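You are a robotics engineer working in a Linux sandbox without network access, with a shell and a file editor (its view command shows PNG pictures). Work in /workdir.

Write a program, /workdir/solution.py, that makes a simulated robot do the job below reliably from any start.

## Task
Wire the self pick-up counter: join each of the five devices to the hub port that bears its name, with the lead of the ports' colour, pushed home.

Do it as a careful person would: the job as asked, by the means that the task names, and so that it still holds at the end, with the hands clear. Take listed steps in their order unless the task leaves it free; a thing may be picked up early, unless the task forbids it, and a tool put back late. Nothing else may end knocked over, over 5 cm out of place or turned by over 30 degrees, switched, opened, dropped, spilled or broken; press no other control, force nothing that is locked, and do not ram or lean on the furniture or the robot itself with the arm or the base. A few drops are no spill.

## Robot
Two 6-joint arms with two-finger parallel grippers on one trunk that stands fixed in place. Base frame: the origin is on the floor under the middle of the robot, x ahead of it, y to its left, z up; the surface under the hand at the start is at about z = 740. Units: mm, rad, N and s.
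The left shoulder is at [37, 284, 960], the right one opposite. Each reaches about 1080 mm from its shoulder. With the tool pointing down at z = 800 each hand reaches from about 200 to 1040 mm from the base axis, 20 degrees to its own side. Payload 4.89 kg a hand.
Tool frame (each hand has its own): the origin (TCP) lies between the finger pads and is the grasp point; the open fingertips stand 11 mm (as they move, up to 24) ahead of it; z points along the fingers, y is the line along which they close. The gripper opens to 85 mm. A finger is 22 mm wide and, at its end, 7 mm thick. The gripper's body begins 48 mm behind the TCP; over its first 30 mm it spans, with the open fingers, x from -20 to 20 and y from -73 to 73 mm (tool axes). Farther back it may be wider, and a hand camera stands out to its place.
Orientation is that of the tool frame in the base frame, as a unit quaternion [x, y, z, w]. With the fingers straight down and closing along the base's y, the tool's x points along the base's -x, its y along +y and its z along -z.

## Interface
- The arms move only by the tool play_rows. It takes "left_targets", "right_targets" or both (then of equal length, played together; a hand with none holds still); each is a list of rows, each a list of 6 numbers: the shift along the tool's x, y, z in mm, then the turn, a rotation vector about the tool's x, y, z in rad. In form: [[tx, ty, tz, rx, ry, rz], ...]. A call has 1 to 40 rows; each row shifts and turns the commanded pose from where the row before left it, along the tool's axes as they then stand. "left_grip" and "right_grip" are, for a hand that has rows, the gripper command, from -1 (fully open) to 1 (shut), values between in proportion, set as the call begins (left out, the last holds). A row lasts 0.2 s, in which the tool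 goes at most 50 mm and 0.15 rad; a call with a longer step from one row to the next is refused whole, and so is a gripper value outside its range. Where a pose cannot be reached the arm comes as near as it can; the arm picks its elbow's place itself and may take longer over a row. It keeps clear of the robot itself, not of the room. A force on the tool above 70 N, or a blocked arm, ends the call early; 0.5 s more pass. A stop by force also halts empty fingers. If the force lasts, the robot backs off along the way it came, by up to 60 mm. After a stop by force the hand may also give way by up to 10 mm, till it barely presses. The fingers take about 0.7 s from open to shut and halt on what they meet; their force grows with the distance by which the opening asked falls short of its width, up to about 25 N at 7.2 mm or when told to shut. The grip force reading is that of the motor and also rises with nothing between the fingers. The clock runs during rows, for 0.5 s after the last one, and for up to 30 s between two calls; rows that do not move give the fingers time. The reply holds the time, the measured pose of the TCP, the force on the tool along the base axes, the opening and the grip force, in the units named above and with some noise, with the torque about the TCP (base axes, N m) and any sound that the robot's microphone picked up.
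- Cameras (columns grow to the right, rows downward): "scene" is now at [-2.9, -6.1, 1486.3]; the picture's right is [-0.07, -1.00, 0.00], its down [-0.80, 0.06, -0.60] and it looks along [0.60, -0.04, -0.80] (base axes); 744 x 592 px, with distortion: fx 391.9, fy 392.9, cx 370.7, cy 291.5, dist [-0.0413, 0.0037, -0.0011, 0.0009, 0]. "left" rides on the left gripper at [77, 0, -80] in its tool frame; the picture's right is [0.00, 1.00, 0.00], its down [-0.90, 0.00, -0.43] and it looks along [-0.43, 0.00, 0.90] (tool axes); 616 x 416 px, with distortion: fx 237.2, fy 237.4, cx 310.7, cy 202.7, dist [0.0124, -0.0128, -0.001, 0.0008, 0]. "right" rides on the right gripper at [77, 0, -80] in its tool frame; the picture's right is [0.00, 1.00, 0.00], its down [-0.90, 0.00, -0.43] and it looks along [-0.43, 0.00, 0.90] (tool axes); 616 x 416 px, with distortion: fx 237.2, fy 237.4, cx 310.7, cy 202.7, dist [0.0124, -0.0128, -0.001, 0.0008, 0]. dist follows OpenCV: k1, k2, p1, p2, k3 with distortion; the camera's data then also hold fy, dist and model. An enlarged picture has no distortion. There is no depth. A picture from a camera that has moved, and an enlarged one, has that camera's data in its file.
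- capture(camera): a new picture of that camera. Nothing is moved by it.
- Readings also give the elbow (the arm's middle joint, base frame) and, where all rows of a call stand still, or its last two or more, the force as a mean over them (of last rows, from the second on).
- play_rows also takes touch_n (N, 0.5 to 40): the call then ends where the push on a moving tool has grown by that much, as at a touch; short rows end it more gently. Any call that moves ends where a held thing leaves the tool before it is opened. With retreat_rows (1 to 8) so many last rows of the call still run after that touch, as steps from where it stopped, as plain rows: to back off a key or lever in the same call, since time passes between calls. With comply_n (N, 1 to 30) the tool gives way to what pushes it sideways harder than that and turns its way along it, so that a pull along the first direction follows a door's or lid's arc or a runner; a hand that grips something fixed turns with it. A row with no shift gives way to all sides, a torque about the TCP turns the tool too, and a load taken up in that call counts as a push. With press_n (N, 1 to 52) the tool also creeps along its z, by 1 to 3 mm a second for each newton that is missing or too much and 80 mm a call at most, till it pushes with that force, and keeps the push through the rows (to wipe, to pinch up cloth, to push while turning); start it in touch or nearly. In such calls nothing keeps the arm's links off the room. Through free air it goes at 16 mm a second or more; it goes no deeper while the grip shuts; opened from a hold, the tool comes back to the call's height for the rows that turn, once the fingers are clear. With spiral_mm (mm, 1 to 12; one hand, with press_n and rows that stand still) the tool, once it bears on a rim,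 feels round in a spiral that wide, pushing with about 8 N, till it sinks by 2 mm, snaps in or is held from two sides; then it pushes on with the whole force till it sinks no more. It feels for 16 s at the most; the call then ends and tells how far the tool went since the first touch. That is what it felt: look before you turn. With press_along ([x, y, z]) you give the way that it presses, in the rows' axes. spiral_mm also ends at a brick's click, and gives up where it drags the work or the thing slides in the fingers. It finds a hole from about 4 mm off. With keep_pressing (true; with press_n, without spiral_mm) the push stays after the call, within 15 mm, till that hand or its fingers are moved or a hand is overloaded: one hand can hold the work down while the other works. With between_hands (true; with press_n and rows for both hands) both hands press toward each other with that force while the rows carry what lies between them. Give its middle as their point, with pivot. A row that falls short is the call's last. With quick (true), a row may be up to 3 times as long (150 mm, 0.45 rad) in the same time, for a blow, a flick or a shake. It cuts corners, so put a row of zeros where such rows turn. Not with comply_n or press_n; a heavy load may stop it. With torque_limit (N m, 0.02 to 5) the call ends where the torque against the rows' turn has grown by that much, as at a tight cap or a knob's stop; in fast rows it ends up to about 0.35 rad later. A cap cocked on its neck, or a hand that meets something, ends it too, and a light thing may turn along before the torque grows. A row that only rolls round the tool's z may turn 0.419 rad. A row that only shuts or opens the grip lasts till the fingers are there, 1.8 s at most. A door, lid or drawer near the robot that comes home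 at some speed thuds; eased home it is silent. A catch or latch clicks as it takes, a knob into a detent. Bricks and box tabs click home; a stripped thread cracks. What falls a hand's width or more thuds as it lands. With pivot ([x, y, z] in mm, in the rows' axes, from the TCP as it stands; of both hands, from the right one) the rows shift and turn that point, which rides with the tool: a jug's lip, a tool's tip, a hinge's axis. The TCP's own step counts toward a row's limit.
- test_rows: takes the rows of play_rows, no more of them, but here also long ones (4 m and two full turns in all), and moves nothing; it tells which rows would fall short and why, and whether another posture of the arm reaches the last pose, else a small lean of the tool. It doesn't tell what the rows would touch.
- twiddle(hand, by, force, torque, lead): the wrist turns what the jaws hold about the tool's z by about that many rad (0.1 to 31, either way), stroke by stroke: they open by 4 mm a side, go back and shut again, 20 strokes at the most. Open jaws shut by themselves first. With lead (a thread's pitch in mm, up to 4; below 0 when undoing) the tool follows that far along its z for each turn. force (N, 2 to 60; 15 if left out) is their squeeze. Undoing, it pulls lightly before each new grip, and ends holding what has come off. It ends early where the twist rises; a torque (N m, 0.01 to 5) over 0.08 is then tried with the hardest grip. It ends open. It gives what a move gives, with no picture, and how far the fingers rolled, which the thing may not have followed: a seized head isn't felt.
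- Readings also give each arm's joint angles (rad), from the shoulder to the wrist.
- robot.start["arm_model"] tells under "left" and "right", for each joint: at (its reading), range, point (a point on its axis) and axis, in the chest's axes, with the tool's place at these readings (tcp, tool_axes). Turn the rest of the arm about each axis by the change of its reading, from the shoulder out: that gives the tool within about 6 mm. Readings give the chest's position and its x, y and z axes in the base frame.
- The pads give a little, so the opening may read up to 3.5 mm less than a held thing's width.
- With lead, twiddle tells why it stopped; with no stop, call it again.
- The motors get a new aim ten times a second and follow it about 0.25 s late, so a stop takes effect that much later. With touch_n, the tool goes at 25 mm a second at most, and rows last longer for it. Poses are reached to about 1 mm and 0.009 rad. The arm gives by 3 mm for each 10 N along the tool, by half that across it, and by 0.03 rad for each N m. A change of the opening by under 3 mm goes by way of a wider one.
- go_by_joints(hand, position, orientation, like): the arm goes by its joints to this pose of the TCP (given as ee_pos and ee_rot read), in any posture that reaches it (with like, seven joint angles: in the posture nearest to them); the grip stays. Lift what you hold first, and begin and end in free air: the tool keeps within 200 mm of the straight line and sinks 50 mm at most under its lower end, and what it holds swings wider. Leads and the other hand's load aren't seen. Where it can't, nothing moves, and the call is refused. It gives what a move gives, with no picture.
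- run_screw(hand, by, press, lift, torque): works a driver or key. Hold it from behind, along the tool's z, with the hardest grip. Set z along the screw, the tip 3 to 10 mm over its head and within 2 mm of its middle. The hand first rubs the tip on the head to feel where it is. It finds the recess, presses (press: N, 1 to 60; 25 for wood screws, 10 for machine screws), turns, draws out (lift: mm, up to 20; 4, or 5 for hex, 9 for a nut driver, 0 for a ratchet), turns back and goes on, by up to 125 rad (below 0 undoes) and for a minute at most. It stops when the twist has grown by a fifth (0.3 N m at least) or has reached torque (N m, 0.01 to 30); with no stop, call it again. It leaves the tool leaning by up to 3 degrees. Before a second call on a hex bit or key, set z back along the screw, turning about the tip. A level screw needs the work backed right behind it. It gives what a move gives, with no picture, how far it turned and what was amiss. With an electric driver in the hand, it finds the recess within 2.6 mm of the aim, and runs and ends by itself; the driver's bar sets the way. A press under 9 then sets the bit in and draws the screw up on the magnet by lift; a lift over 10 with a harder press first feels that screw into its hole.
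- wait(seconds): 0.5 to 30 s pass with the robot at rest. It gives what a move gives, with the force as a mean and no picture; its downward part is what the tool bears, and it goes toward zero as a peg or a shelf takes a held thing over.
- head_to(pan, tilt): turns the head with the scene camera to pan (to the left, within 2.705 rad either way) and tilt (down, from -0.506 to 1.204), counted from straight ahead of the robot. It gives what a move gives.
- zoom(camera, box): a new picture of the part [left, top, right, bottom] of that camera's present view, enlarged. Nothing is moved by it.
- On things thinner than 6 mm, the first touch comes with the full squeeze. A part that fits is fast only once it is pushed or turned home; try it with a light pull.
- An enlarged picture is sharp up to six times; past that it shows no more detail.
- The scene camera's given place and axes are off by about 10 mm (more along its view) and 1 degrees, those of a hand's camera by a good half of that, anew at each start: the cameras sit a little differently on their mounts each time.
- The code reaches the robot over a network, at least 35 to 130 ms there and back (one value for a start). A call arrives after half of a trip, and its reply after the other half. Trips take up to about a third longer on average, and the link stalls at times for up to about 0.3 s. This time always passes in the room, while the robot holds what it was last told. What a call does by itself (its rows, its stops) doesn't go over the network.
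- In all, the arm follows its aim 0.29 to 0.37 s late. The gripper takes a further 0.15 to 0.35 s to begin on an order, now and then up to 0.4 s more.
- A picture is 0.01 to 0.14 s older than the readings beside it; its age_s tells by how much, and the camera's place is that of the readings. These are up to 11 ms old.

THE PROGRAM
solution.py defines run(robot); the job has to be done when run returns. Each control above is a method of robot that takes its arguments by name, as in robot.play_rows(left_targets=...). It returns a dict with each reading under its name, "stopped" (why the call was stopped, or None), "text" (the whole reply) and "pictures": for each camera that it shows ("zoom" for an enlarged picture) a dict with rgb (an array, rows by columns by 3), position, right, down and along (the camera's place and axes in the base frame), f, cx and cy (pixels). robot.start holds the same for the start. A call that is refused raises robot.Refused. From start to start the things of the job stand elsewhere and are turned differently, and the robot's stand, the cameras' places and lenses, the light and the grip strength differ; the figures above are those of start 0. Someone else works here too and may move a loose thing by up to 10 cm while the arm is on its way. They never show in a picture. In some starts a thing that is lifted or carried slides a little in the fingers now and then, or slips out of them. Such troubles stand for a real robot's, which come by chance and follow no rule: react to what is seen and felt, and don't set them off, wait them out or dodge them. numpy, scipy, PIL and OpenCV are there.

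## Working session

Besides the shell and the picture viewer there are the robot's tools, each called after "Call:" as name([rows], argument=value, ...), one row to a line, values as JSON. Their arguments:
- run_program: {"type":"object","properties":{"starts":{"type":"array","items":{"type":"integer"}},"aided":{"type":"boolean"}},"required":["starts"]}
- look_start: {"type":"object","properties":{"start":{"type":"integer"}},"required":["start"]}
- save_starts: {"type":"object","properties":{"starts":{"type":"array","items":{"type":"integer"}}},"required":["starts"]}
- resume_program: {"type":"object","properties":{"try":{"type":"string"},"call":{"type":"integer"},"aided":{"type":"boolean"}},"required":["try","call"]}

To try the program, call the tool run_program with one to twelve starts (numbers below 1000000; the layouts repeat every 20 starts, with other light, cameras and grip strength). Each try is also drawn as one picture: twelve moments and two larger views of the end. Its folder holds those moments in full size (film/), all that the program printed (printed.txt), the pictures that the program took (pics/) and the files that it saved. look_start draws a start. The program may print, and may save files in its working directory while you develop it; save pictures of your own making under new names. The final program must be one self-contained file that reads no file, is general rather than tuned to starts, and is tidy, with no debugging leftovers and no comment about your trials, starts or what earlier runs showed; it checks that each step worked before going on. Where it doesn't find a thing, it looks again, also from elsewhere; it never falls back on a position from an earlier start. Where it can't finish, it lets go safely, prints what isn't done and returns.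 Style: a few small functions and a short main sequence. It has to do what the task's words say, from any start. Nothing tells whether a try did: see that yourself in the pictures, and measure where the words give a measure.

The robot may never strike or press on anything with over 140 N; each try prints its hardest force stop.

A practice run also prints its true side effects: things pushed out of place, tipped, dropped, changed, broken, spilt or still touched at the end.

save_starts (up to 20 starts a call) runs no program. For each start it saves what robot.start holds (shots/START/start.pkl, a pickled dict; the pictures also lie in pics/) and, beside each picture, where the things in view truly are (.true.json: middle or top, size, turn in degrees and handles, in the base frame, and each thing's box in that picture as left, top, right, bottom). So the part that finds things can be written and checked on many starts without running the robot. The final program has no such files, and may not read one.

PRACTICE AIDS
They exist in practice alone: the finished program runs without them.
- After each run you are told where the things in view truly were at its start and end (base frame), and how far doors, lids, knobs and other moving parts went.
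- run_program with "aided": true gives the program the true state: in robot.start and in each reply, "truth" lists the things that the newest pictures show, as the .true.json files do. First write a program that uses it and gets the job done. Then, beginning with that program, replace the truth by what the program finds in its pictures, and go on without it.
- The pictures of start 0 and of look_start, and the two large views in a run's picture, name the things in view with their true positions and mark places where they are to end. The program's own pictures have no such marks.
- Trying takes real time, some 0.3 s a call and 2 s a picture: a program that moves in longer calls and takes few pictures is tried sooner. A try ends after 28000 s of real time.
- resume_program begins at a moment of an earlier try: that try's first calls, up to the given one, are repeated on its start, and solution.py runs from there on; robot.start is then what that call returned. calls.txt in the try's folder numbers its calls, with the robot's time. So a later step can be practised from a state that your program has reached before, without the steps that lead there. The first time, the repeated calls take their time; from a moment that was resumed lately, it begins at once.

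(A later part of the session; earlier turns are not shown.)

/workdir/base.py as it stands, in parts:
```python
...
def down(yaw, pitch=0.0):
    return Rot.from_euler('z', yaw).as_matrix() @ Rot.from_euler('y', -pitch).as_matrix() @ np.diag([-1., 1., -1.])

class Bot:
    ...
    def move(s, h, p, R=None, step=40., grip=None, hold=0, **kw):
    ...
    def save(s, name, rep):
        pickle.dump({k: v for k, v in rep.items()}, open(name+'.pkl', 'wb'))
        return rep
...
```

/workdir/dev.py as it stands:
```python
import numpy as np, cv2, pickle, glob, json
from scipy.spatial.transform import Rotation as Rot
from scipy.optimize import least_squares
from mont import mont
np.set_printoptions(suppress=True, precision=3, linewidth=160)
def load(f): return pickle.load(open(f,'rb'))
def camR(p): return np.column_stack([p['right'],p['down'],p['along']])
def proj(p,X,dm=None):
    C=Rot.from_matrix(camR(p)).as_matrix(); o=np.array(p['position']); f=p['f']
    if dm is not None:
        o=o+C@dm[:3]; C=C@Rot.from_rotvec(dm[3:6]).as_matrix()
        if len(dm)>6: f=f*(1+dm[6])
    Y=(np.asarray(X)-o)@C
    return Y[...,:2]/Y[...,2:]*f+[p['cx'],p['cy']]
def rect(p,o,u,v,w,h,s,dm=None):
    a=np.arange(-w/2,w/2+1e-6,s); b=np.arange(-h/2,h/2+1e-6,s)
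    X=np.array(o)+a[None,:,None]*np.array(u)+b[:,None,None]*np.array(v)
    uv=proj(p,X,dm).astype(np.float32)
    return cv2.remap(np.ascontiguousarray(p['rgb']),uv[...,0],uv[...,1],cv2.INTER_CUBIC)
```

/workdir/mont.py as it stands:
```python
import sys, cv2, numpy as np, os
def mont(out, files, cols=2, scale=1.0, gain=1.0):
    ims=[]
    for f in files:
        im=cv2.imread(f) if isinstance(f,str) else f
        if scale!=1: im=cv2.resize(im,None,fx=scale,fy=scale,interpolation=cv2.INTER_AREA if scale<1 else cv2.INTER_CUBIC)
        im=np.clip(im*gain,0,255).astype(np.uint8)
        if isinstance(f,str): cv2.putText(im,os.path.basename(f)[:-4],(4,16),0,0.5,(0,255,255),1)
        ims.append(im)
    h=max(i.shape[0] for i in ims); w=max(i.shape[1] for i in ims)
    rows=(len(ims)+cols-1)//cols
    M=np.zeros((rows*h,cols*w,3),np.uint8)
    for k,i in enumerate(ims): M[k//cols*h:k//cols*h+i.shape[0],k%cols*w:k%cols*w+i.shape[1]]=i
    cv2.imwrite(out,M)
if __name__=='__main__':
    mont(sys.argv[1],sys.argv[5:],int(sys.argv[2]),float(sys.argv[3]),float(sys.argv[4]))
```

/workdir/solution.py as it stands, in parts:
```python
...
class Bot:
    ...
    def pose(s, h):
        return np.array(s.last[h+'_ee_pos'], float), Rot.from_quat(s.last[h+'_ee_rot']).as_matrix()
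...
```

View /workdir/tmp/a.png

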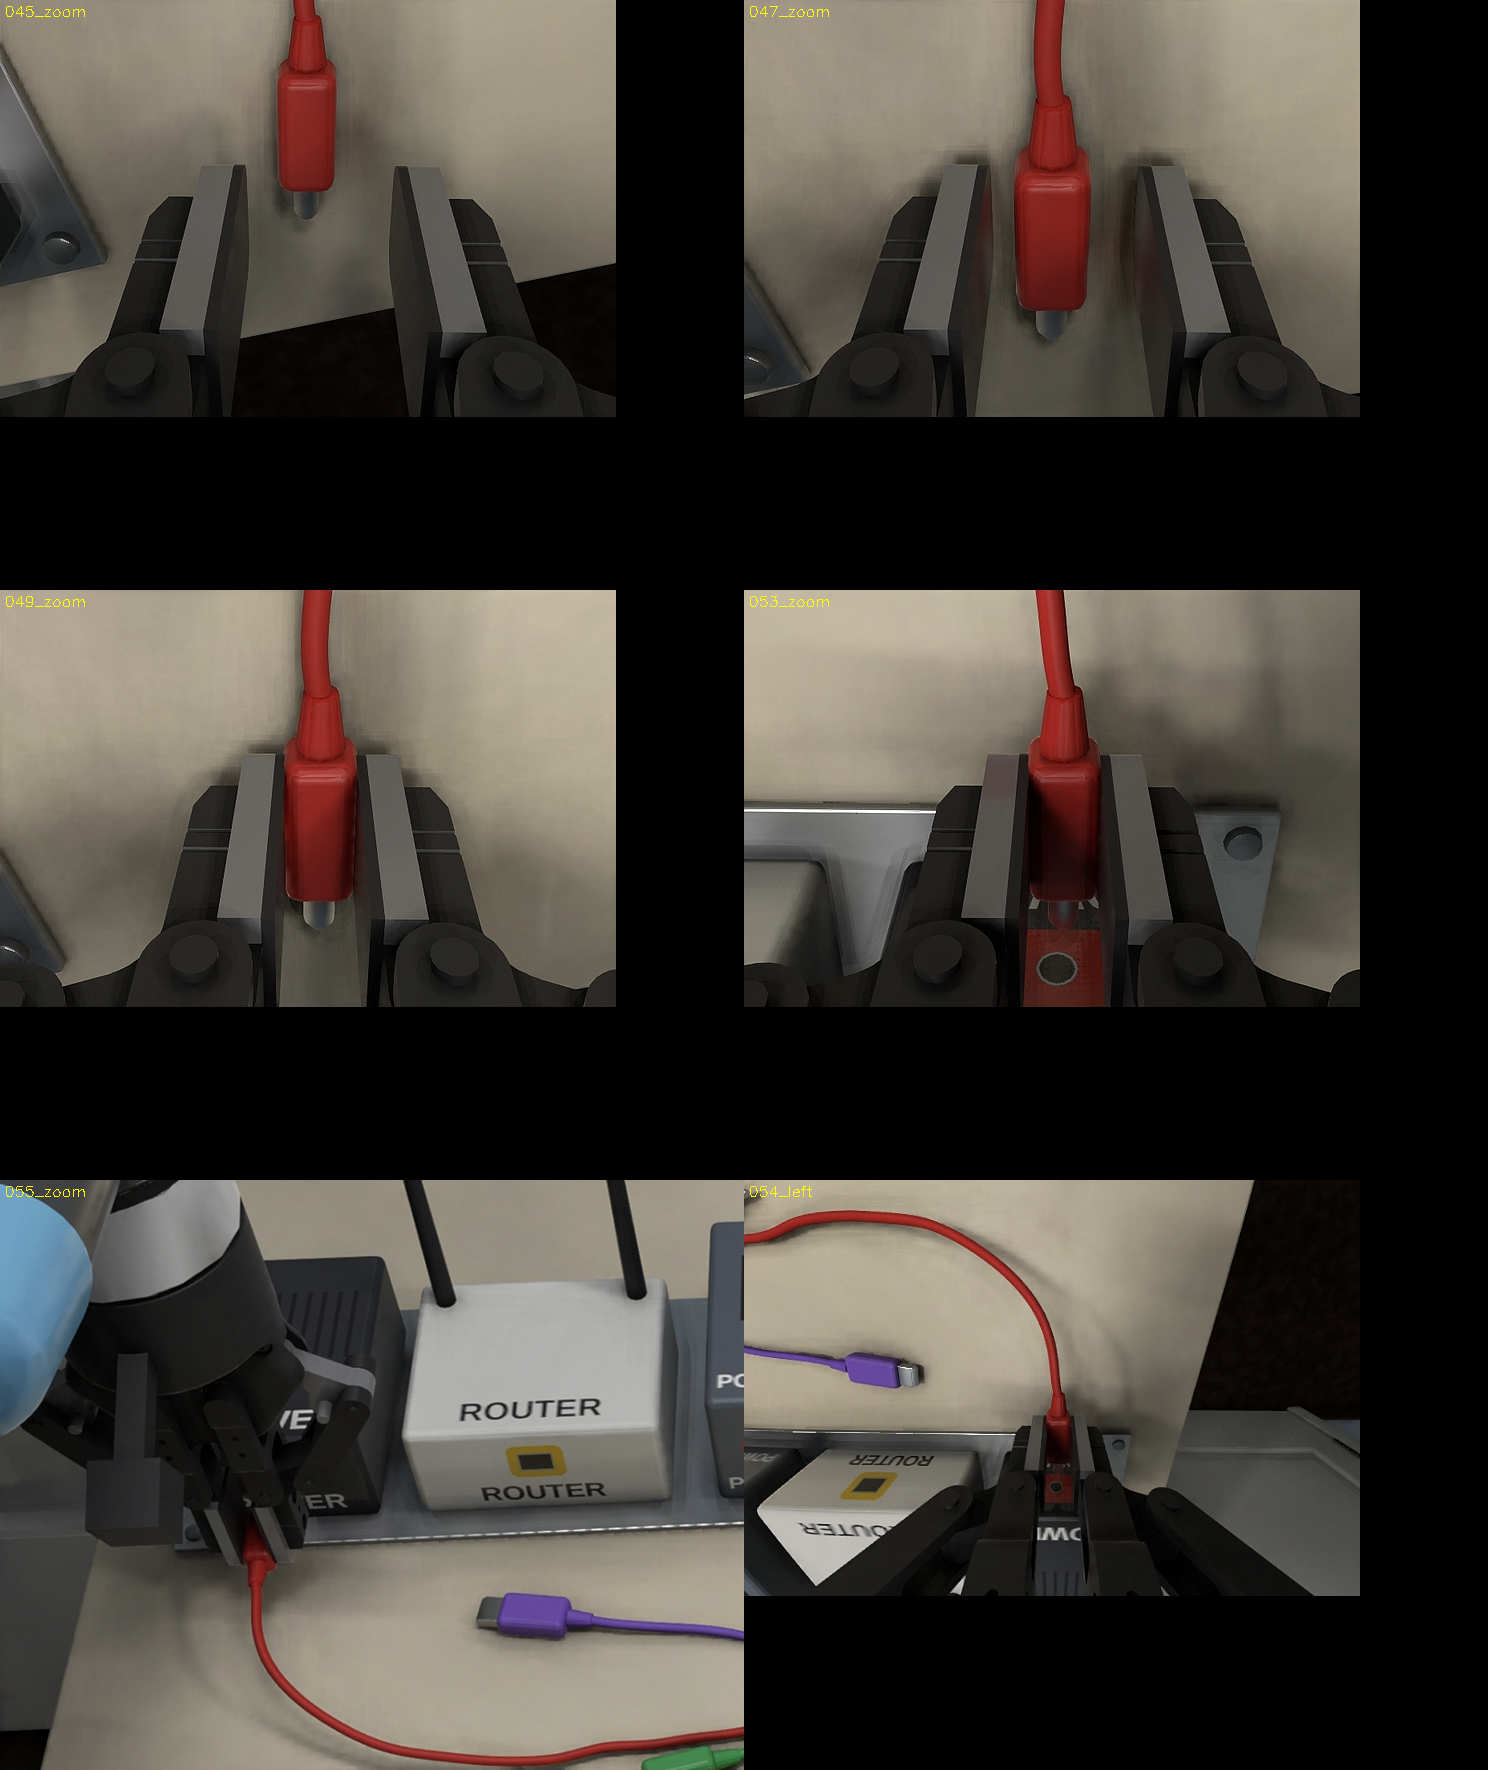

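```bash
cd /workdir; cat > e4.py <<'EOF'
def g(w): return 1-w/42.5
KNOWN = None
def extra(r):
    return [l for l in r['text'].split('\n') if not l.startswith(('left', 'right', 'chest', 'head', 'clock'))]
def run(robot):
    b = Bot(robot); h = 'left'
    b.move(h, [596, 265.2, 796], down(0))
    for i in range(20):
        r = robot.play_rows(left_targets=[[-1., 0, 0, 0, 0, 0], [0.]*6, [0.]*6]); b.last = r
        print(i, r['left_ee_pos'], r['left_force'], r['left_wrist_torque'], r['left_opening'], extra(r))
        if r['left_force'][0] < -25: break
    print(r.keys())
    b.save('a0', robot.zoom(camera=h, box=[208, 180, 413, 320]))
    for i in range(9):
        r = robot.play_rows(left_targets=[[1., 0, 0, 0, 0, 0], [0.]*6, [0.]*6]); b.last = r
        print(i, r['left_ee_pos'], r['left_force'], r['left_wrist_torque'], r['left_opening'], extra(r))
    b.save('a1', robot.zoom(camera=h, box=[208, 180, 413, 320]))
EOF
cat base.py e4.py > solution.py
```

```text
(no output)
```

Call:
resume_program(try="005_start0", call=47, aided=true)

```text
start 0: the program ran to its end; ended at 91 s after 32 calls; force stops 0; side effects: counter red lead a is still touched; picture: runs/006_start0/film.png
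truly, at the start (base frame, mm): red lead middle [512.0, 51.0, 747.0]; red plug middle [557.0, 289.0, 746.0], turned -16.0 degrees; red plug middle [586.0, -165.0, 748.0], turned -138.0 degrees; purple lead middle [542.0, -67.0, 742.0]; purple plug middle [568.0, 161.0, 745.0], turned -9.0 degrees; purple plug middle [510.0, -294.0, 745.0], turned 173.0 degrees; yellow lead middle [513.0, -46.0, 744.0]; yellow plug middle [454.0, 187.0, 746.0], turned 11.0 degrees; yellow plug middle [597.0, -273.0, 746.0], turned -160.0 degrees; green lead middle [535.0, -157.0, 744.0]; green plug middle [489.0, 102.0, 745.0], turned 12.0 degrees; green plug middle [569.0, -418.0, 745.0], turned -171.0 degrees; white lead middle [397.0, 12.0, 742.0]; white plug middle [409.0, 272.0, 745.0], turned -2.0 degrees; white plug middle [387.0, -248.0, 745.0], turned 178.0 degrees; battery middle [511.0, -517.0, 767.0], turned -90.0 degrees
truly, at the end (base frame, mm): red lead middle [530.0, 79.0, 750.0]; red plug middle [611.0, 265.0, 775.0], turned -90.0 degrees; red plug middle [582.0, -158.0, 746.0], turned -153.0 degrees; purple lead middle [542.0, -67.0, 742.0]; purple plug middle [568.0, 161.0, 745.0], turned -9.0 degrees; purple plug middle [510.0, -294.0, 745.0], turned 173.0 degrees; yellow lead middle [513.0, -46.0, 744.0]; yellow plug middle [454.0, 187.0, 746.0], turned 11.0 degrees; yellow plug middle [597.0, -273.0, 746.0], turned -160.0 degrees; green lead middle [535.0, -156.0, 744.0]; green plug middle [489.0, 102.0, 745.0], turned 12.0 degrees; green plug middle [569.0, -418.0, 745.0], turned -171.0 degrees; white lead middle [397.0, 12.0, 742.0]; white plug middle [409.0, 272.0, 745.0], turned -2.0 degrees; white plug middle [387.0, -248.0, 745.0], turned 178.0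 degrees; tag barrel middle [421.0, -517.0, 772.0], turned -90.0 degrees
, 796.7] [-0.8, 0.0, 0.7] [-0.03, 0.0, -0.01] 12.2 []
1 [597.4, 265.0, 796.4] [-0.1, -0.4, 0.3] [0.0, 0.01, 0.01] 12.2 []
2 [598.5, 264.8, 796.6] [0.5, 0.2, -1.2] [-0.01, -0.01, 0.04] 12.2 []
3 [600.1, 264.6, 796.7] [-0.2, 0.4, -0.1] [-0.03, -0.02, -0.02] 12.2 []
4 [601.3, 264.9, 795.9] [-0.9, 0.2, -2.0] [0.01, 0.01, 0.04] 12.2 []
5 [601.8, 264.9, 796.2] [-0.9, 0.2, -2.8] [-0.01, 0.11, 0.05] 12.2 []
6 [603.0, 264.8, 796.0] [-2.0, 0.7, -0.7] [0.02, 0.09, 0.01] 12.2 []
7 [603.4, 264.8, 796.2] [-3.4, 1.2, -2.1] [-0.01, 0.12, 0.0] 12.2 []
8 [604.3, 264.7, 796.0] [-4.4, 0.3, -0.4] [0.03, 0.1, 0.02] 12.2 []
9 [605.2, 265.0, 796.0] [-5.2, 0.7, -1.7] [-0.01, 0.11, 0.04] 12.2 []
10 [605.3, 265.0, 796.1] [-6.4, 0.1, -1.9] [-0.03, 0.19, 0.05] 12.2 []
11 [605.5, 264.8, 796.0] [-7.6, 1.8, -1.8] [0.05, 0.23, 0.03] 12.2 []
12 [606.4, 265.0, 796.1] [-9.9, 1.4, -1.0] [0.04, 0.21, 0.05] 12.2 []
13 [608.2, 264.9, 796.0] [-8.1, 0.7, -1.7] [0.02, 0.2, 0.06] 12.2 []
14 [608.9, 264.9, 796.1] [-7.9, -1.6, 0.9] [-0.04, 0.15, -0.06] 12.2 []
15 [610.1, 264.8, 796.0] [-7.6, 1.2, 0.6] [0.04, 0.13, 0.05] 12.2 ['heard: snap']
16 [610.8, 265.0, 796.0] [-11.2, -1.0, 0.4] [0.01, 0.2, 0.01] 12.2 []
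17 [610.8, 264.9, 796.0] [-13.2, 1.3, 1.9] [0.03, 0.2, 0.01] 12.2 []
18 [610.9, 265.0, 796.1] [-17.1, -0.1, 1.8] [0.0, 0.19, -0.02] 12.2 []
19 [610.9, 265.0, 796.1] [-20.6, 0.3, 2.8] [0.01, 0.23, -0.03] 12.2 []
dict_keys(['stopped', 'text', 'clock', 'left_ee_pos', 'left_ee_rot', 'left_force', 'left_mean force', 'left_wrist_torque', 'left_opening', 'left_grip_force', 'left_joint angles', 'left_elbow', 'right_ee_pos', 'right_ee_rot', 'right_force', 'right_mean force', 'right_wrist_torque', 'right_opening', 'right_grip_force', 'right_joint angles', 'right_elbow', "left joints allow a turn about the tool's z of", 'chest position', 'chest axes', 'head pan, tilt', 'truth', 'pictures'])
0 [611.0, 264.9, 796.1] [-18.9, 2.6, 0.1] [0.03, 0.27, 0.02] 12.2 []
1 [610.9, 264.9, 796.0] [-13.8, 2.1, 1.6] [0.05, 0.22, 0.04] 12.2 []
2 [610.8, 264.9, 796.0] [-10.0, 1.7, -2.1] [0.04, 0.17, 0.01] 12.2 []
3 [610.7, 264.9, 795.9] [-4.0, 0.6, -3.1] [0.03, 0.08, 0.04] 12.2 []
4 [610.7, 265.0, 795.9] [0.2, -0.8, -3.0] [-0.01, 0.07, -0.01] 12.2 []
5 [610.7, 265.0, 795.9] [-0.1, -0.6, -0.5] [0.0, 0.0, 0.05] 12.2 []
6 [610.6, 265.0, 795.8] [6.4, -1.4, -5.4] [-0.01, -0.05, -0.01] 12.2 []
7 [610.6, 265.0, 795.8] [6.1, -0.2, -4.4] [0.01, -0.05, -0.04] 12.2 []
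8 [610.0, 264.8, 795.8] [8.1, 1.1, -6.1] [0.01, -0.06, 0.02] 12.2 []
```

```bash
cd /workdir; cat > m2.py <<'EOF'
from dev import *
for s in range(0,20,2):
    d=load(f'shots/{s}/start.pkl')
    out=[]
    for h in ('left','right'):
        p=d['pictures'][h]; R=Rot.from_quat(d[h+'_ee_rot']).as_matrix()
        am=d['arm_model'][h]
        out.append(f"{R.T@(p['position']-np.array(d[h+'_ee_pos']))} {(R.T@p['along']).round(4)} f {p['f']} {p['cx']} {p['cy']} tcp diff {(np.array(am['tcp'])+d['chest position']-d[h+'_ee_pos']).round(1)}")
    print(s,' | '.join(out), d['left_ee_pos'], d['right_ee_pos'])
EOF
python3 m2.py
```

```text
0 [ 77.7  -0.3 -80.3] [-0.431  0.001  0.902] f 237.2 310.7 202.7 tcp diff [ 0.   0.  -0.2] | [ 78.1   0.6 -80.2] [-0.431  0.002  0.902] f 237.2 310.7 202.7 tcp diff [ 0.   0.  -0.2] [587.9, 194.9, 1080.0] [529.5, -272.6, 1064.7]
2 [ 77.9   0.8 -80.4] [-0.431 -0.     0.902] f 237.2 310.7 202.7 tcp diff [-0.1 -0.2 -0.2] | [ 76.5   1.7 -80.7] [-0.431  0.     0.902] f 237.2 310.7 202.7 tcp diff [-0.2 -0.2 -0.1] [543.9, 135.9, 1108.1] [546.2, -264.5, 1057.9]
4 [ 77.3   0.8 -80.3] [-0.429  0.001  0.903] f 237.2 310.7 202.7 tcp diff [-0.2  0.   0.2] | [ 76.2   1.1 -80.4] [-0.429  0.001  0.903] f 237.2 310.7 202.7 tcp diff [ 0.1 -0.1  0.1] [566.9, 173.9, 1061.2] [632.2, -408.5, 1065.4]
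6 [ 77.6  -0.2 -80.4] [-0.429  0.002  0.903] f 237.2 310.7 202.7 tcp diff [ 0.1 -0.3  0. ] | [ 77.4   0.9 -80.3] [-0.429  0.001  0.903] f 237.2 310.7 202.7 tcp diff [ 0.  -0.1  0. ] [658.5, 192.5, 1060.3] [587.6, -347.9, 1026.7]
8 [ 76.201  -0.448 -80.2  ] [-0.43  -0.001  0.903] f 237.2 310.7 202.7 tcp diff [ 0.2  0.  -0.1] | [ 76.342  -1.87  -80.746] [-0.428 -0.     0.904] f 237.2 310.7 202.7 tcp diff [ 0.  -0.1  0. ] [629.7, 279.4, 1066.5] [677.5, -362.0, 1066.1]
10 [ 77.    0.9 -80.6] [-0.431 -0.     0.903] f 237.2 310.7 202.7 tcp diff [ 0.1 -0.1  0. ] | [ 75.9   0.9 -80.2] [-0.43   0.     0.903] f 237.2 310.7 202.7 tcp diff [-0.3 -0.1 -0.2] [516.2, 218.3, 1088.5] [505.6, -242.3, 1109.7]
12 [ 77.6  -0.1 -80.3] [-0.431 -0.001  0.902] f 237.2 310.7 202.7 tcp diff [ 0.   0.  -0.1] | [ 77.7   1.  -80.2] [-0.431 -0.001  0.902] f 237.2 310.7 202.7 tcp diff [-0.1  0.1 -0.2] [715.8, 369.6, 1018.2] [608.9, -148.8, 1035.3]
14 [ 77.2  -0.9 -80.4] [-0.431  0.     0.902] f 237.2 310.7 202.7 tcp diff [-0.1 -0.2  0. ] | [ 78.7  -0.8 -79.8] [-0.431  0.001  0.902] f 237.2 310.7 202.7 tcp diff [-0.1 -0.1 -0.1] [543.9, 485.9, 1081.3] [557.0, -64.0, 1026.1]
16 [ 76.3   0.5 -80.3] [-0.43  -0.001  0.903] f 237.2 310.7 202.7 tcp diff [ 0. -0.  0.] | [ 75.9  -0.2 -80.3] [-0.43  -0.     0.903] f 237.2 310.7 202.7 tcp diff [ 0.   0.2 -0.2] [557.8, 210.8, 1086.4] [624.0, -280.8, 1013.7]
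18 [ 76.8   0.9 -80.4] [-0.43  -0.001  0.903] f 237.2 310.7 202.7 tcp diff [-0.   0.2  0.5] | [ 75.9   0.4 -80.4] [-0.43  -0.     0.903] f 237.2 310.7 202.7 tcp diff [-0.2  0.1  0.4] [672.2, 329.9, 1015.0] [595.0, -136.0, 1091.9]
```

```bash
mkdir -p /workdir/src; cd /workdir/src; cat > a_head.py <<'EOF'
"""Wires the pick-up counter: each lead joins a device to the hub port of the same colour."""
from collections import namedtuple

import cv2
import numpy as np
from scipy.optimize import least_squares
from scipy.spatial.transform import Rotation

UP = np.array([0., 0., 1.])
HANDS = ('left', 'right')
STILL = [0.] * 6
TABLE_Z = 740.
FINGER_REACH = 23.7

# The rack: each port's colour and its place along the front, to the left of the hub's middle.
PORTS = [('red', 290.), ('yellow', 185.), ('red', 88.), ('yellow', 44.), ('white', 0.),
         ('purple', -44.), ('green', -88.), ('purple', -167.), ('white', -256.), ('green', -341.)]
PORT_RISE = 35.2
PORT_PLATE = (23.1, 19.1)

# A plug is a boot, a block and a metal tip in a line.
Shape = namedtuple('Shape', 'width height tip')
PLUGS = {'red': Shape(12., 12., 10.), 'yellow': Shape(15., 13., 13.), 'white': Shape(14., 10., 6.),
         'purple': Shape(17., 10., 9.), 'green': Shape(11., 11., 14.)}
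BLOCK, BOOT = 28., 10.


def turn(axis, angle):
    return Rotation.from_rotvec(np.asarray(axis, float) * angle).as_matrix()


def heading(yaw):
    return np.array([np.cos(yaw), np.sin(yaw), 0.])


def pointing_down(yaw):
    """The tool's axes with the fingers down and the camera looking towards yaw."""
    return turn(UP, yaw) @ np.diag([-1., 1., -1.])


def rotvec(matrix):
    return Rotation.from_matrix(matrix).as_rotvec()


EOF
cat > b_arm.py <<'EOF'
# ---------------------------------------------------------------- arms and cameras

class Picture:
    """An undistorted picture with the place of its camera, corrected by the camera's mount error."""

    def __init__(self, data, mount):
        self.rgb = np.asarray(data['rgb'], np.float32)
        self.f, self.centre = data['f'], np.array([data['cx'], data['cy']])
        self.given_place = np.array(data['position'], float)
        self.given_axes = Rotation.from_matrix(
            np.column_stack([data['right'], data['down'], data['along']])).as_matrix()
        self.set_mount(mount)

    def set_mount(self, mount):
        self.place = self.given_place + self.given_axes @ mount[:3]
        self.axes = self.given_axes @ turn(mount[3:], 1)

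    def project(self, points):
        local = (np.asarray(points) - self.place) @ self.axes
        return local[..., :2] / np.maximum(local[..., 2:], 1) * self.f + self.centre

    def shows(self, points):
        pixels = self.project(points)
        return ((pixels >= 0) & (pixels <= np.array(self.rgb.shape[1::-1]) - 1)).all(axis=-1)

    def sample(self, points, image=None):
        pixels = self.project(points).astype(np.float32)
        return cv2.remap(self.rgb if image is None else image, pixels[..., 0], pixels[..., 1], cv2.INTER_LINEAR)


def plane_grid(middle, across, down, width, height, step):
    """The points of a rectangle in space, laid out like a picture's pixels."""
    columns, rows = (np.arange(-round(size / 2 / step), round(size / 2 / step) + 1) * step for size in (width, height))
    return middle + columns[None, :, None] * across + rows[:, None, None] * down


class Arm:
    """One arm with its gripper and camera, moved by poses in the base frame."""

    def __init__(self, robot, name):
        self.robot, self.name = robot, name
        self.side = 1 if name == 'left' else -1
        self.mount = np.zeros(6)
        self.reply = robot.start
        self.aim, self.aim_axes = self.place, self.axes
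        camera = Picture(robot.start['pictures'][name], self.mount)
        self.camera_place = (camera.place - self.place) @ self.axes
        self.camera_axes = self.axes.T @ camera.axes

    def read(self, what):
        return np.array(self.reply[f'{self.name}_{what}'], float)

    @property
    def place(self):
        return self.read('ee_pos')

    @property
    def axes(self):
        return Rotation.from_quat(self.read('ee_rot')).as_matrix()

    def rows_to(self, place, axes, step):
        swing = rotvec(self.aim_axes.T @ axes)
        shift = place - self.aim
        count = int(max(1, np.ceil(np.linalg.norm(shift) / step), np.ceil(np.linalg.norm(swing) / .12)))
        rows = [np.r_[shift @ self.aim_axes @ turn(swing, i / count), swing] / count for i in range(count)]
        self.aim, self.aim_axes = place, axes
        return [row.tolist() for row in rows]

    def move(self, *stops, step=35., rest=0, opening=None, **options):
        """Goes through stops, each a place or a (place, axes); tells whether nothing stopped it."""
        rows = []
        for stop in stops:
            place, axes = stop if isinstance(stop, tuple) else (stop, self.aim_axes)
            rows += self.rows_to(np.array(place, float), axes, step)
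        rows += [STILL] * rest
        if opening is not None:
            options[f'{self.name}_grip'] = float(np.clip(1 - opening / 42.5, -1, 1))
        for first in range(0, len(rows), 40):
            self.reply = self.robot.play_rows(**{f'{self.name}_targets': rows[first:first + 40]}, **options)
            if self.reply['stopped']:
                self.aim, self.aim_axes = self.place, self.axes
                return False
        self.track()
        return True

    def track(self):
        """The joints move in small steps, so the commanded pose is kept as a mean of the readings."""
        if np.linalg.norm(self.read('force')) < 3:
            self.aim = self.aim + .35 * (self.place - self.aim)
            self.aim_axes = self.aim_axes @ turn(rotvec(self.aim_axes.T @ self.axes), .35)

    def grip(self, opening):
        self.move(rest=1, opening=opening)

    def look(self, box):
        return Picture(self.robot.zoom(camera=self.name, box=list(box))['pictures']['zoom'], self.mount)

    def viewpoint(self, target, azimuth, elevation, distance, roll=0.):
        """The tool's pose at which the camera looks at target."""
        along = np.cos(elevation) * heading(azimuth) - np.sin(elevation) * UP
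        right = heading(azimuth + np.pi / 2)
        axes = np.column_stack([right, np.cross(along, right), along]) @ turn(UP, roll) @ self.camera_axes.T
        return target - distance * along - axes @ self.camera_place, axes


EOF
cd ..; cat > m3.py <<'EOF'
from dev import *
import matplotlib
EOF
python3 -c "import matplotlib" ; cat > m3.py <<'EOF'
from dev import *
exec(open('src/a_head.py').read()); exec(open('src/b_arm.py').read())
# colour statistics of the plugs against the table in the start pictures
import collections
S=collections.defaultdict(list)
for s in range(20):
    d=load(f'shots/{s}/start.pkl')
    for cam in ('left','right','scene'):
        p=d['pictures'][cam]; im=np.array(p['rgb'],np.float32)
        T=json.load(open(f'shots/{s}/pics/000_{cam}.true.json'))['things']
        for t in T:
            if 'plug' not in t['name']: continue
            l,tp,r,b=t['box']; cx,cy=(l+r)//2,(tp+b)//2
            if cx<12 or cy<12 or cx>im.shape[1]-12 or cy>im.shape[0]-12: continue
            c=np.median(im[cy-1:cy+2,cx-2:cx+3].reshape(-1,3),0)
            tb=np.median(im[max(0,cy-20):cy+20,max(0,cx-30):cx+30].reshape(-1,3),0)
            q=np.log((c+4)/(tb+4))
            S[t['name']].append([q[0]-q[1],q[2]-q[1],q.mean(),*tb])
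for k,v in S.items():
    v=np.array(v); print(k,len(v)); print(np.percentile(v,[3,10,50,90,97],axis=0).T[:3].round(2).tolist())
print(np.percentile(v,[0,10,50,90,100],axis=0).T[3:])
EOF
python3 m3.py
```

```text
Traceback (most recent call last):
  File "<string>", line 1, in <module>
    import matplotlib
ModuleNotFoundError: No module named 'matplotlib'
Traceback (most recent call last):
  File "/workdir/m3.py", line 13, in <module>
    l,tp,r,b=t['box']; cx,cy=(l+r)//2,(tp+b)//2
             ~^^^^^^^
KeyError: 'box'
```

```bash
cd /workdir; sed -i "s/if 'plug' not in t\['name'\]: continue/if 'plug' not in t['name'] or 'box' not in t: continue/" m3.py; python3 m3.py
```

```text
red plug 85
[[0.58, 0.66, 0.89, 0.98, 1.0], [-0.03, -0.0, 0.05, 0.09, 0.1], [-0.82, -0.79, -0.67, -0.42, -0.32]]
purple plug 83
[[0.15, 0.17, 0.23, 0.25, 0.27], [0.57, 0.62, 0.77, 0.82, 0.85], [-0.39, -0.37, -0.31, -0.2, -0.14]]
yellow plug 70
[[0.09, 0.09, 0.11, 0.13, 0.14], [-1.07, -1.03, -0.92, -0.67, -0.58], [-0.35, -0.32, -0.27, -0.12, -0.05]]
green plug 61
[[-0.72, -0.67, -0.59, -0.53, -0.51], [-0.4, -0.38, -0.35, -0.32, -0.27], [-0.62, -0.57, -0.52, -0.37, -0.33]]
white plug 46
[[-0.05, -0.04, -0.04, -0.03, -0.03], [0.09, 0.09, 0.1, 0.11, 0.12], [0.16, 0.16, 0.18, 0.21, 0.22]]
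[[116.   125.5  141.   165.5  188.  ]
 [116.   127.   144.   166.   187.  ]
 [104.   111.75 132.   149.   169.  ]]
```

```bash
cd /workdir/src; cat > c_colour.py <<'EOF'
# ---------------------------------------------------------------- colours

# Each colour against the table top, as log(red / green) and log(blue / green).
TINTS = {'red': (.89, .05), 'yellow': (.11, -.92), 'purple': (.23, .77), 'green': (-.59, -.35)}


def table_colour(picture, middle):
    points = plane_grid(np.r_[middle[:2], TABLE_Z], heading(0), heading(np.pi / 2), 240, 400, 4)
    return np.median(picture.sample(points)[picture.shows(points)], axis=0)


def likeness(rgb, table, colour):
    """How much each pixel has of a colour: about 1 for the pure colour, 0 for any other."""
    ratio = np.log((rgb + 4) / (table + 4))
    red, blue = ratio[..., 0] - ratio[..., 1], ratio[..., 2] - ratio[..., 1]
    a, b = np.array(TINTS[colour]) / np.dot(TINTS[colour], TINTS[colour])
    return np.clip(red * a + blue * b - 1.2 * np.abs(red * b - blue * a), 0, 1).astype(np.float32)


EOF
cat > d_rack.py <<'EOF'
# ---------------------------------------------------------------- the rack

class Rack:
    """The row of devices; its origin is the hub's middle port."""

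    def __init__(self, pose):
        self.pose = np.array(pose, float)
        self.origin, self.yaw = self.pose[:3], self.pose[3]
        self.inward, self.left = heading(self.yaw), heading(self.yaw + np.pi / 2)
        self.table_z = self.origin[2] - PORT_RISE

    def point(self, out, along, rise):
        """The point that far out from the front, to the left of the origin, and over the table."""
        return self.origin - out * self.inward + along * self.left + (rise - PORT_RISE) * UP

    def port(self, index):
        return self.point(0, PORTS[index][1], PORT_RISE)

    def locate(self, point):
        """How far out from the front and how far to the left a point lies."""
        return (self.origin - point) @ self.inward, (point - self.origin) @ self.left


def spot_rack(picture):
    """Roughly finds the row of coloured ports in a wide picture, or returns None."""
    step, middle = 2., np.array([600., 0., TABLE_Z + PORT_RISE])
    table = table_colour(picture, middle - [130, 0, 0])
    best = (0, None)
    for yaw in np.radians(np.arange(-24, 24.1, 1)):
        points = plane_grid(middle, heading(yaw + np.pi / 2), heading(yaw), 1400, 700, step)
        rgb = picture.sample(points)
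        maps = {colour: cv2.blur(likeness(rgb, table, colour), (9, 7)) for colour in TINTS}
        score = np.mean([np.roll(np.minimum(cv2.dilate(maps[colour], np.ones((3, 5))), .25), -round(along / step), 1)
                         for colour, along in PORTS if colour in TINTS], axis=0)
        score = cv2.blur(score, (3, 3)) / .25
        if score.max() > best[0]:
            best = (score.max(), np.r_[points[np.unravel_index(score.argmax(), score.shape)], yaw])
    return Rack(best[1]) if best[0] > .62 else None


def port_by_colour(picture, rack, index):
    """The pixel at the middle of a port's plate, looked for widely by its colour."""
    points = plane_grid(rack.port(index), rack.left, UP, 76, 70, 1.)
    if PORTS[index][0] not in TINTS or picture.shows(points).mean() < .8:
        return None
    table = table_colour(picture, rack.point(100, PORTS[index][1], 0))
    match = np.minimum(likeness(picture.sample(points), table, PORTS[index][0]), .35) / .35
    inner, outer = cv2.blur(match, (23, 19)), cv2.blur(match, (33, 29))
    score = cv2.GaussianBlur(2 * inner - outer, (0, 0), 1.5)
    return picture.project(points[np.unravel_index(score.argmax(), score.shape)]) if score.max() > .35 else None


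def port_by_edges(picture, rack, index):
    """The pixel at the middle of a port's plate, measured closely by its four edges."""
    step, (width, height) = .2, PORT_PLATE
    points = plane_grid(rack.port(index), rack.left, UP, width + 9, height + 9, step)
    if not picture.shows(points).all():
        return None
    patch = cv2.GaussianBlur(picture.sample(points), (0, 0), 1.5)
    offsets = []
    for image, size, other in ((patch, width, height), (patch.transpose(1, 0, 2), height, width)):
        row, band = len(image) // 2, int((other / 2 - 5) / step)
        slope = np.linalg.norm(np.gradient(image[row - band:row + band + 1].mean(axis=0), axis=0), axis=1)
        places = (np.arange(len(slope)) - len(slope) // 2) * step
        shifts = np.arange(-3, 3.01, .05)
        low, high = (np.interp(shifts + sign * size / 2, places, slope) for sign in (-1, 1))
        fit = np.sqrt(low * high)
        if fit.max() < 1.2 or abs(shifts[fit.argmax()]) > 2.8:
            return None
        weight = np.maximum(fit - .7 * fit.max(), 0) * (np.abs(shifts - shifts[fit.argmax()]) < 1)
        offsets.append(shifts @ weight / weight.sum())
    return picture.project(rack.port(index) + offsets[0] * rack.left + offsets[1] * UP)


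def adjust(arms, views, rack, finder, tolerance):
    """Fits the rack's pose and both cameras' mounts to the ports seen; also returns the misfits."""
    seen = [(arm, picture, index, finder(picture, rack, index))
            for arm, picture in views for index in range(len(PORTS))]
    seen = [sight for sight in seen if sight[3] is not None]

    def apply(values):
        for number, arm in enumerate(arms):
            arm.mount = values[4 + 6 * number:10 + 6 * number]
        for arm, picture in views:
            picture.set_mount(arm.mount)
        return Rack(values[:4])

    def misfits(values):
        trial = apply(values)
        priors = [arm.mount / [20, 20, 40, .04, .04, .04] for arm in arms]
        priors.append([(trial.table_z - TABLE_Z) / 4])
        return np.concatenate([(picture.project(trial.port(index)) - pixel) / tolerance
                               for _, picture, index, pixel in seen] + priors)

    fit = least_squares(misfits, np.concatenate([rack.pose] + [arm.mount for arm in arms]),
                        loss='soft_l1' if tolerance > 1 else 'cauchy', x_scale='jac')
    errors = np.hypot(*fit.fun[:2 * len(seen)].reshape(-1, 2).T) * tolerance
    return apply(fit.x), [(arm, index, error) for (arm, _, index, _), error in zip(seen, errors)]


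def measure_rack(arms, rack):
    """Looks at the ports from several sides with each hand, which also calibrates the hands' cameras."""
    views = []
    for arm in arms:
        for along, azimuth, elevation, roll in ((250, .0, .75, .0), (140, .45, .6, -.25), (20, -.4, .65, .3),
                                                (0, .3, .5, .35), (100, -.1, .85, -.4)):
            target = rack.point(0, arm.side * along - 25, PORT_RISE - 12)
            arm.move(arm.viewpoint(target, rack.yaw + arm.side * azimuth, elevation, 215, arm.side * roll), rest=3)
            views.append((arm, arm.look((126, 10, 496, 260))))
        park(arm, rack)
    for finder, tolerance in ((port_by_colour, 3), (port_by_colour, 3), (port_by_edges, 1), (port_by_edges, .5)):
        rack, misfits = adjust(arms, views, rack, finder, tolerance)
    good = min(sum(error < 1.5 for seer, _, error in misfits if seer is arm) for arm in arms)
    log('rack', rack.pose.round(4), [arm.mount.round(4) for arm in arms], 'good', good, len(misfits),
        np.percentile([m[2] for m in misfits], [50, 90, 100]).round(2))
    return rack if good >= 10 else None


def park(arm, rack, along=470):
    arm.move((rack.point(170, arm.side * along, 280), pointing_down(rack.yaw)), step=45)


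EOF
cat > x_aided.py <<'EOF'
def truth_plugs(reply):
    out = []
    for t in reply['truth']:
        if t['name'].endswith(' plug'):
            colour = t['name'].split()[0]
            yaw = np.radians(t['yaw'] + 90); yaw = (yaw + np.pi) % (2 * np.pi) - np.pi
            out.append((colour, np.array(t['centre']) + heading(yaw) * (10 - PLUGS[colour].tip) / 2, yaw, t))
    return out


def run(robot):
    robot = Spy(robot)
    arms = [Arm(robot, name) for name in HANDS]
    for arm in arms:
        arm.move(np.array([480, arm.side * 470, 1050.]), step=45)
    scene = Picture(robot.zoom(camera='scene', box=[150, 110, 594, 463])['pictures']['zoom'], np.zeros(6))
    rack = spot_rack(scene)
    log('rough', rack.pose)
    rack = measure_rack(arms, rack)
    todo = list(range(10)); skip = []
    while todo:
        plugs = {}
        for arm in arms:
            park(arm, rack, 240)
            arm.look((126, 10, 496, 260))
            for colour, c, yaw, t in truth_plugs(robot.last):
                if c[2] < 765: plugs[(colour, tuple(c))] = (colour, c, yaw, t)
        options = []
        for colour, c, yaw, t in plugs.values():
            ports = [i for i in todo if PORTS[i][0] == colour]
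            if not ports: continue
            out, along = rack.locate(c)
            index = ports[0] if np.sin(yaw - rack.yaw) > 0 else ports[-1]
            if out < 58 and -400 < along < 350: continue
            if any(np.linalg.norm(c - s) < 5 for s in skip): continue
            started = len(ports) == 1
            pull = (rack.port(index) - c) @ heading(yaw)
            options.append((out - 1000 * started + .1 * pull, colour, c, yaw, index, t))
        if not options: break
        _, colour, c, yaw, index, t = min(options, key=lambda o: o[0])
        shape = PLUGS[colour]
        along = rack.locate(c)[1]
        arm, other = arms if along + PORTS[index][1] > -50 else arms[::-1]
        log('PLUG', colour, index, arm.name, t['centre'], t['yaw'], t['tilt'], t['size'], t['foot_top_z'])
        park(other, rack)
        R = pointing_down(yaw)
        p = np.r_[c[:2], rack.table_z + FINGER_REACH + 2.5] - 1.5 * heading(yaw)
        arm.move((p + 70 * UP + 15 * heading(yaw), R), opening=85, rest=2)
        arm.look((208, 110, 413, 248))
        arm.move(p + 30 * UP, opening=shape.width + 10)
        arm.move(p, step=8)
        arm.look((234, 195, 388, 299))
        arm.grip(0)
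        grasp = arm.place
        log('  grasp', grasp, arm.read('opening'), arm.read('force'))
        ahead = (c - grasp) @ heading(yaw); below = grasp[2] - rack.table_z - shape.height / 2
        arm.move(p + 70 * UP, step=15)
        R = pointing_down(rack.yaw)
        home = rack.port(index) + below * UP - (BLOCK / 2 + ahead) * rack.inward
        stand = home - (shape.tip + 12) * rack.inward
        arm.move((stand + 45 * UP, R), step=25)
        arm.move(stand, step=15, rest=1)
        arm.look((234, 205, 388, 309))
        log('  stand', (arm.place - stand).round(1), arm.read('opening'), arm.read('force'))
        arm.move(home - (shape.tip + 3) * rack.inward, step=4)
        log('  near', (arm.place - home).round(1))
        arm.move(home + 8 * rack.inward, step=1.2, touch_n=20)
        log('  push', (arm.place - home).round(1), arm.read('force'), arm.reply['stopped'] is not None, heard(arm.reply))
        ok = abs((arm.place - home) @ rack.inward) < 2.5
        arm.look((234, 205, 388, 309))
        if not ok:
            arm.move(stand, step=5); arm.move(stand + 45 * UP); arm.move((p + 70 * UP, pointing_down(yaw))); arm.move(p + 5 * UP, step=10)
            skip.append(c)
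        arm.grip(shape.width + 9)
        arm.move(arm.aim + 70 * UP - 5 * rack.inward, step=15)
        arm.move(arm.aim + 40 * UP, opening=85)
        if ok: todo.remove(index)
    log('left to do', todo)
    robot.zoom(camera='scene', box=[150, 110, 594, 463])
EOF
cat > z_dev.py <<'EOF'


import pickle as _pickle
_LOG = []
def log(*args):
    line = ' '.join(str(a) for a in args)
    with open('log.txt', 'a') as f: f.write('[%d] %s\n' % (len(_LOG), line))
def heard(reply):
    return [l for l in reply['text'].split('\n') if l.startswith('heard')]
class Spy:
    def __init__(self, robot):
        self._r = robot; self.start = robot.start; self.Refused = robot.Refused; self.last = robot.start
        np.set_printoptions(suppress=True, linewidth=200)
    def __getattr__(self, name):
        fn = getattr(self._r, name)
        def call(**kw):
            r = fn(**kw); self.last = r
            _LOG.append(name)
            with open('calls.pkl', 'ab') as f: _pickle.dump((name, kw, {k: v for k, v in r.items()}), f)
            if heard(r) and heard(r) != ['heard: snap']: log('      ', name, heard(r))
            if r.get('stopped') and 'as was asked' not in r['stopped']: log('       STOP', r['stopped'])
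            return r
        return call
EOF
cd ..; cat src/a_head.py src/b_arm.py src/c_colour.py src/d_rack.py src/x_aided.py src/z_dev.py > solution.py
cat > t1.py <<'EOF'
from dev import *
import time
exec(open('solution.py').read())
for s in range(20):
    d=load(f'shots/{s}/start.pkl'); p=dict(d['pictures']['scene'])
    K=np.array([[p['f'],0,p['cx']],[0,p['fy'],p['cy']],[0,0,1]]); K2=K.copy(); K2[1,1]=p['f']
    p['rgb']=cv2.undistort(np.array(p['rgb']),K,p['dist'],None,K2)
    t=time.time(); pic=Picture(p,np.zeros(6)); r=spot_rack(pic)
    print(s, None if r is None else (r.pose[:2].round(), np.degrees(r.yaw).round(), pic.project([r.point(o,a,0) for o,a in((0,330),(0,-390))]).round().tolist()), round(time.time()-t,1))
EOF
python3 t1.py
```

```text
0 (array([620., -11.]), np.float64(-2.0), [[220.0, 277.0], [510.0, 269.0]]) 4.4
1 (array([536.,  76.]), np.float64(0.0), [[264.0, 245.0], [515.0, 274.0]]) 4.2
2 (array([539., -37.]), np.float64(-1.0), [[185.0, 269.0], [477.0, 217.0]]) 4.2
3 (array([549., -81.]), np.float64(-1.0), [[230.0, 279.0], [484.0, 239.0]]) 4.2
4 (array([546., -21.]), np.float64(-1.0), [[195.0, 273.0], [508.0, 243.0]]) 4.0
5 (array([674., -23.]), np.float64(-1.0), [[268.0, 262.0], [523.0, 269.0]]) 4.2
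6 (array([672., -15.]), np.float64(-2.0), [[217.0, 278.0], [471.0, 257.0]]) 4.2
7 (array([462., 128.]), np.float64(0.0), [[240.0, 251.0], [510.0, 291.0]]) 4.2
8 (array([601., -30.]), np.float64(-1.0), [[214.0, 271.0], [497.0, 246.0]]) 4.2
9 (array([634.,  21.]), np.float64(-1.0), [[227.0, 268.0], [522.0, 271.0]]) 4.2
10 (array([446., -28.]), np.float64(0.0), [[232.0, 291.0], [513.0, 270.0]]) 4.3
11 (array([524., -15.]), np.float64(-1.0), [[213.0, 274.0], [508.0, 253.0]]) 4.3
12 (array([557.,  73.]), np.float64(-1.0), [[223.0, 259.0], [543.0, 287.0]]) 4.5
13 (array([658.,  25.]), np.float64(-1.0), [[248.0, 275.0], [485.0, 274.0]]) 4.4
14 (array([570., 136.]), np.float64(0.0), [[251.0, 243.0], [528.0, 289.0]]) 4.4
15 (array([532., 128.]), np.float64(-2.0), [[231.0, 256.0], [482.0, 279.0]]) 4.2
16 (array([474.,  10.]), np.float64(0.0), [[187.0, 239.0], [500.0, 204.0]]) 4.4
17 (array([580., -20.]), np.float64(-1.0), [[209.0, 281.0], [507.0, 259.0]]) 4.2
18 (array([677.,  83.]), np.float64(-1.0), [[250.0, 271.0], [486.0, 283.0]]) 4.3
19 (array([531.,  67.]), np.float64(-1.0), [[232.0, 264.0], [498.0, 274.0]]) 4.2
```

```bash
cd /workdir; sed -i 's/np.arange(-24, 24.1, 1)/np.arange(-15, 15.1, 1.5)/' src/d_rack.py; cat src/a_head.py src/b_arm.py src/c_colour.py src/d_rack.py src/x_aided.py src/z_dev.py > solution.py
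```

```text
(no output)
```

Call:
run_program(starts=[1,4,11], aided=true)

```text
start 1: the program ran to its end; ended at 416 s after 256 calls; force stops 0; side effects: none; picture: runs/007_start1/film.png
truly, at the start (base frame, mm): red lead middle [489.0, 75.0, 743.0]; red plug middle [480.0, 327.0, 746.0], turned 1.0 degrees; red plug middle [501.0, -177.0, 746.0], turned 178.0 degrees; purple lead middle [443.0, -72.0, 742.0]; purple plug middle [431.0, 160.0, 745.0], turned 4.0 degrees; purple plug middle [457.0, -303.0, 745.0], turned -177.0 degrees; yellow lead middle [451.0, 135.0, 743.0]; yellow plug middle [419.0, 376.0, 746.0], turned 7.0 degrees; yellow plug middle [467.0, -107.0, 746.0], turned 179.0 degrees; green lead middle [352.0, 66.0, 742.0]; green plug middle [331.0, 329.0, 745.0], turned 4.0 degrees; green plug middle [371.0, -197.0, 745.0], turned -176.0 degrees; white lead middle [273.0, -25.0, 742.0]; white plug middle [277.0, 235.0, 745.0], turned -1.0 degrees; white plug middle [271.0, -285.0, 745.0], turned 179.0 degrees
truly, at the end (base frame, mm): red lead middle [489.0, 75.0, 743.0]; red plug middle [480.0, 327.0, 746.0], turned 1.0 degrees; red plug middle [501.0, -177.0, 746.0], turned 178.0 degrees; purple lead middle [406.0, 2.0, 756.0]; purple plug middle [511.0, 31.0, 776.0], turned -90.0 degrees; purple plug middle [511.0, -92.0, 775.0], turned -90.0 degrees; yellow lead middle [387.0, 171.0, 749.0]; yellow plug middle [500.0, 266.0, 748.0], turned -97.0 degrees; yellow plug middle [513.0, 119.0, 775.0], turned -90.0 degrees; green lead middle [386.0, -139.0, 755.0]; green plug middle [514.0, -13.0, 775.0], turned -90.0 degrees; green plug middle [514.0, -266.0, 775.0], turned -90.0 degrees; white lead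 middle [329.0, -65.0, 749.0]; white plug middle [510.0, 75.0, 775.0], turned -90.0 degrees; white plug middle [272.0, -301.0, 745.0], turned -174.0 degrees; tag barrel middle [321.0, -417.0, 772.0], turned -90.0 degrees

start 4: the program ran to its end; ended at 511 s after 323 calls; force stops 0; side effects: none; picture: runs/007_start4/film.png
truly, at the start (base frame, mm): red lead middle [439.0, -20.0, 743.0]; red plug middle [438.0, 225.0, 746.0], turned 0.0 degrees; red plug middle [454.0, -258.0, 746.0], turned -158.0 degrees; purple lead middle [417.0, -156.0, 744.0]; purple plug middle [402.0, 67.0, 745.0], turned -11.0 degrees; purple plug middle [437.0, -382.0, 745.0], turned 177.0 degrees; yellow lead middle [400.0, 53.0, 743.0]; yellow plug middle [426.0, 294.0, 746.0], turned -6.0 degrees; yellow plug middle [377.0, -190.0, 746.0], turned 174.0 degrees; green lead middle [359.0, -105.0, 742.0]; green plug middle [397.0, 156.0, 745.0], turned -8.0 degrees; green plug middle [319.0, -366.0, 745.0], turned 172.0 degrees; white lead middle [295.0, 26.0, 742.0]; white plug middle [297.0, 286.0, 745.0], turned 0.0 degrees; white plug middle [296.0, -235.0, 745.0], turned 180.0 degrees; battery middle [411.0, -517.0, 767.0], turned -90.0 degrees
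truly, at the end (base frame, mm): red lead middle [449.0, 88.0, 761.0]; red plug middle [511.0, 265.0, 775.0], turned -88.0 degrees; red plug middle [509.0, 62.0, 775.0], turned -88.0 degrees; purple lead middle [406.0, -99.0, 755.0]; purple plug middle [511.0, -69.0, 775.0], turned -90.0 degrees; purple plug middle [511.0, -192.0, 775.0], turned -90.0 degrees; yellow lead middle [391.0, 57.0, 754.0]; yellow plug middle [385.0, 47.0, 747.0], turned -17.0 degrees; yellow plug middle [513.0, 19.0, 775.0], turned -90.0 degrees; green lead middle [343.0, -101.0, 742.0]; green plug middle [403.0, 155.0, 745.0], turned -17.0 degrees; green plug middle [321.0, -361.0, 745.0], turned 176.0 degrees; white lead middle [389.0, -155.0, 756.0]; white plug middle [510.0, -25.0, 775.0], turned -90.0 degrees; white plug middle [510.0, -281.0, 775.0], turned -90.0 degrees; tag barrel middle [321.0, -517.0, 772.0], turned -90.0 degrees

start 11: the program ran to its end; ended at 379 s after 248 calls; force stops 0; side effects: none; picture: runs/007_start11/film.png
truly, at the start (base frame, mm): red lead middle [453.0, 56.0, 743.0]; red plug middle [422.0, 305.0, 746.0], turned 7.0 degrees; red plug middle [486.0, -194.0, 746.0], turned -173.0 degrees; purple lead middle [419.0, -132.0, 742.0]; purple plug middle [407.0, 99.0, 745.0], turned 3.0 degrees; purple plug middle [433.0, -363.0, 745.0], turned -177.0 degrees; yellow lead middle [346.0, -20.0, 744.0]; yellow plug middle [328.0, 219.0, 746.0], turned -11.0 degrees; yellow plug middle [375.0, -257.0, 746.0], turned 177.0 degrees; green lead middle [357.0, -73.0, 742.0]; green plug middle [401.0, 187.0, 745.0], turned -10.0 degrees; green plug middle [313.0, -332.0, 745.0], turned 171.0 degrees; white lead middle [281.0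, 3.0, 742.0]; white plug middle [274.0, 263.0, 745.0], turned 2.0 degrees; white plug middle [289.0, -257.0, 745.0], turned -178.0 degrees; battery middle [411.0, -517.0, 767.0], turned -90.0 degrees
truly, at the end (base frame, mm): red lead middle [436.0, 83.0, 748.0]; red plug middle [512.0, 265.0, 775.0], turned -90.0 degrees; red plug middle [480.0, -159.0, 746.0], turned -165.0 degrees; purple lead middle [394.0, -127.0, 758.0]; purple plug middle [512.0, -69.0, 775.0], turned -90.0 degrees; purple plug middle [511.0, -192.0, 775.0], turned -90.0 degrees; yellow lead middle [386.0, 86.0, 756.0]; yellow plug middle [514.0, 160.0, 775.0], turned -90.0 degrees; yellow plug middle [514.0, 19.0, 775.0], turned -90.0 degrees; green lead middle [361.0, -158.0, 750.0]; green plug middle [514.0, -113.0, 776.0], turned -90.0 degrees; green plug middle [310.0, -359.0, 745.0], turned -164.0 degrees; white lead middle [388.0, -155.0, 757.0]; white plug middle [510.0, -25.0, 775.0], turned -90.0 degrees; white plug middle [510.0, -281.0, 775.0], turned -90.0 degrees; tag barrel middle [321.0, -517.0, 772.0], turned -90.0 degrees
```

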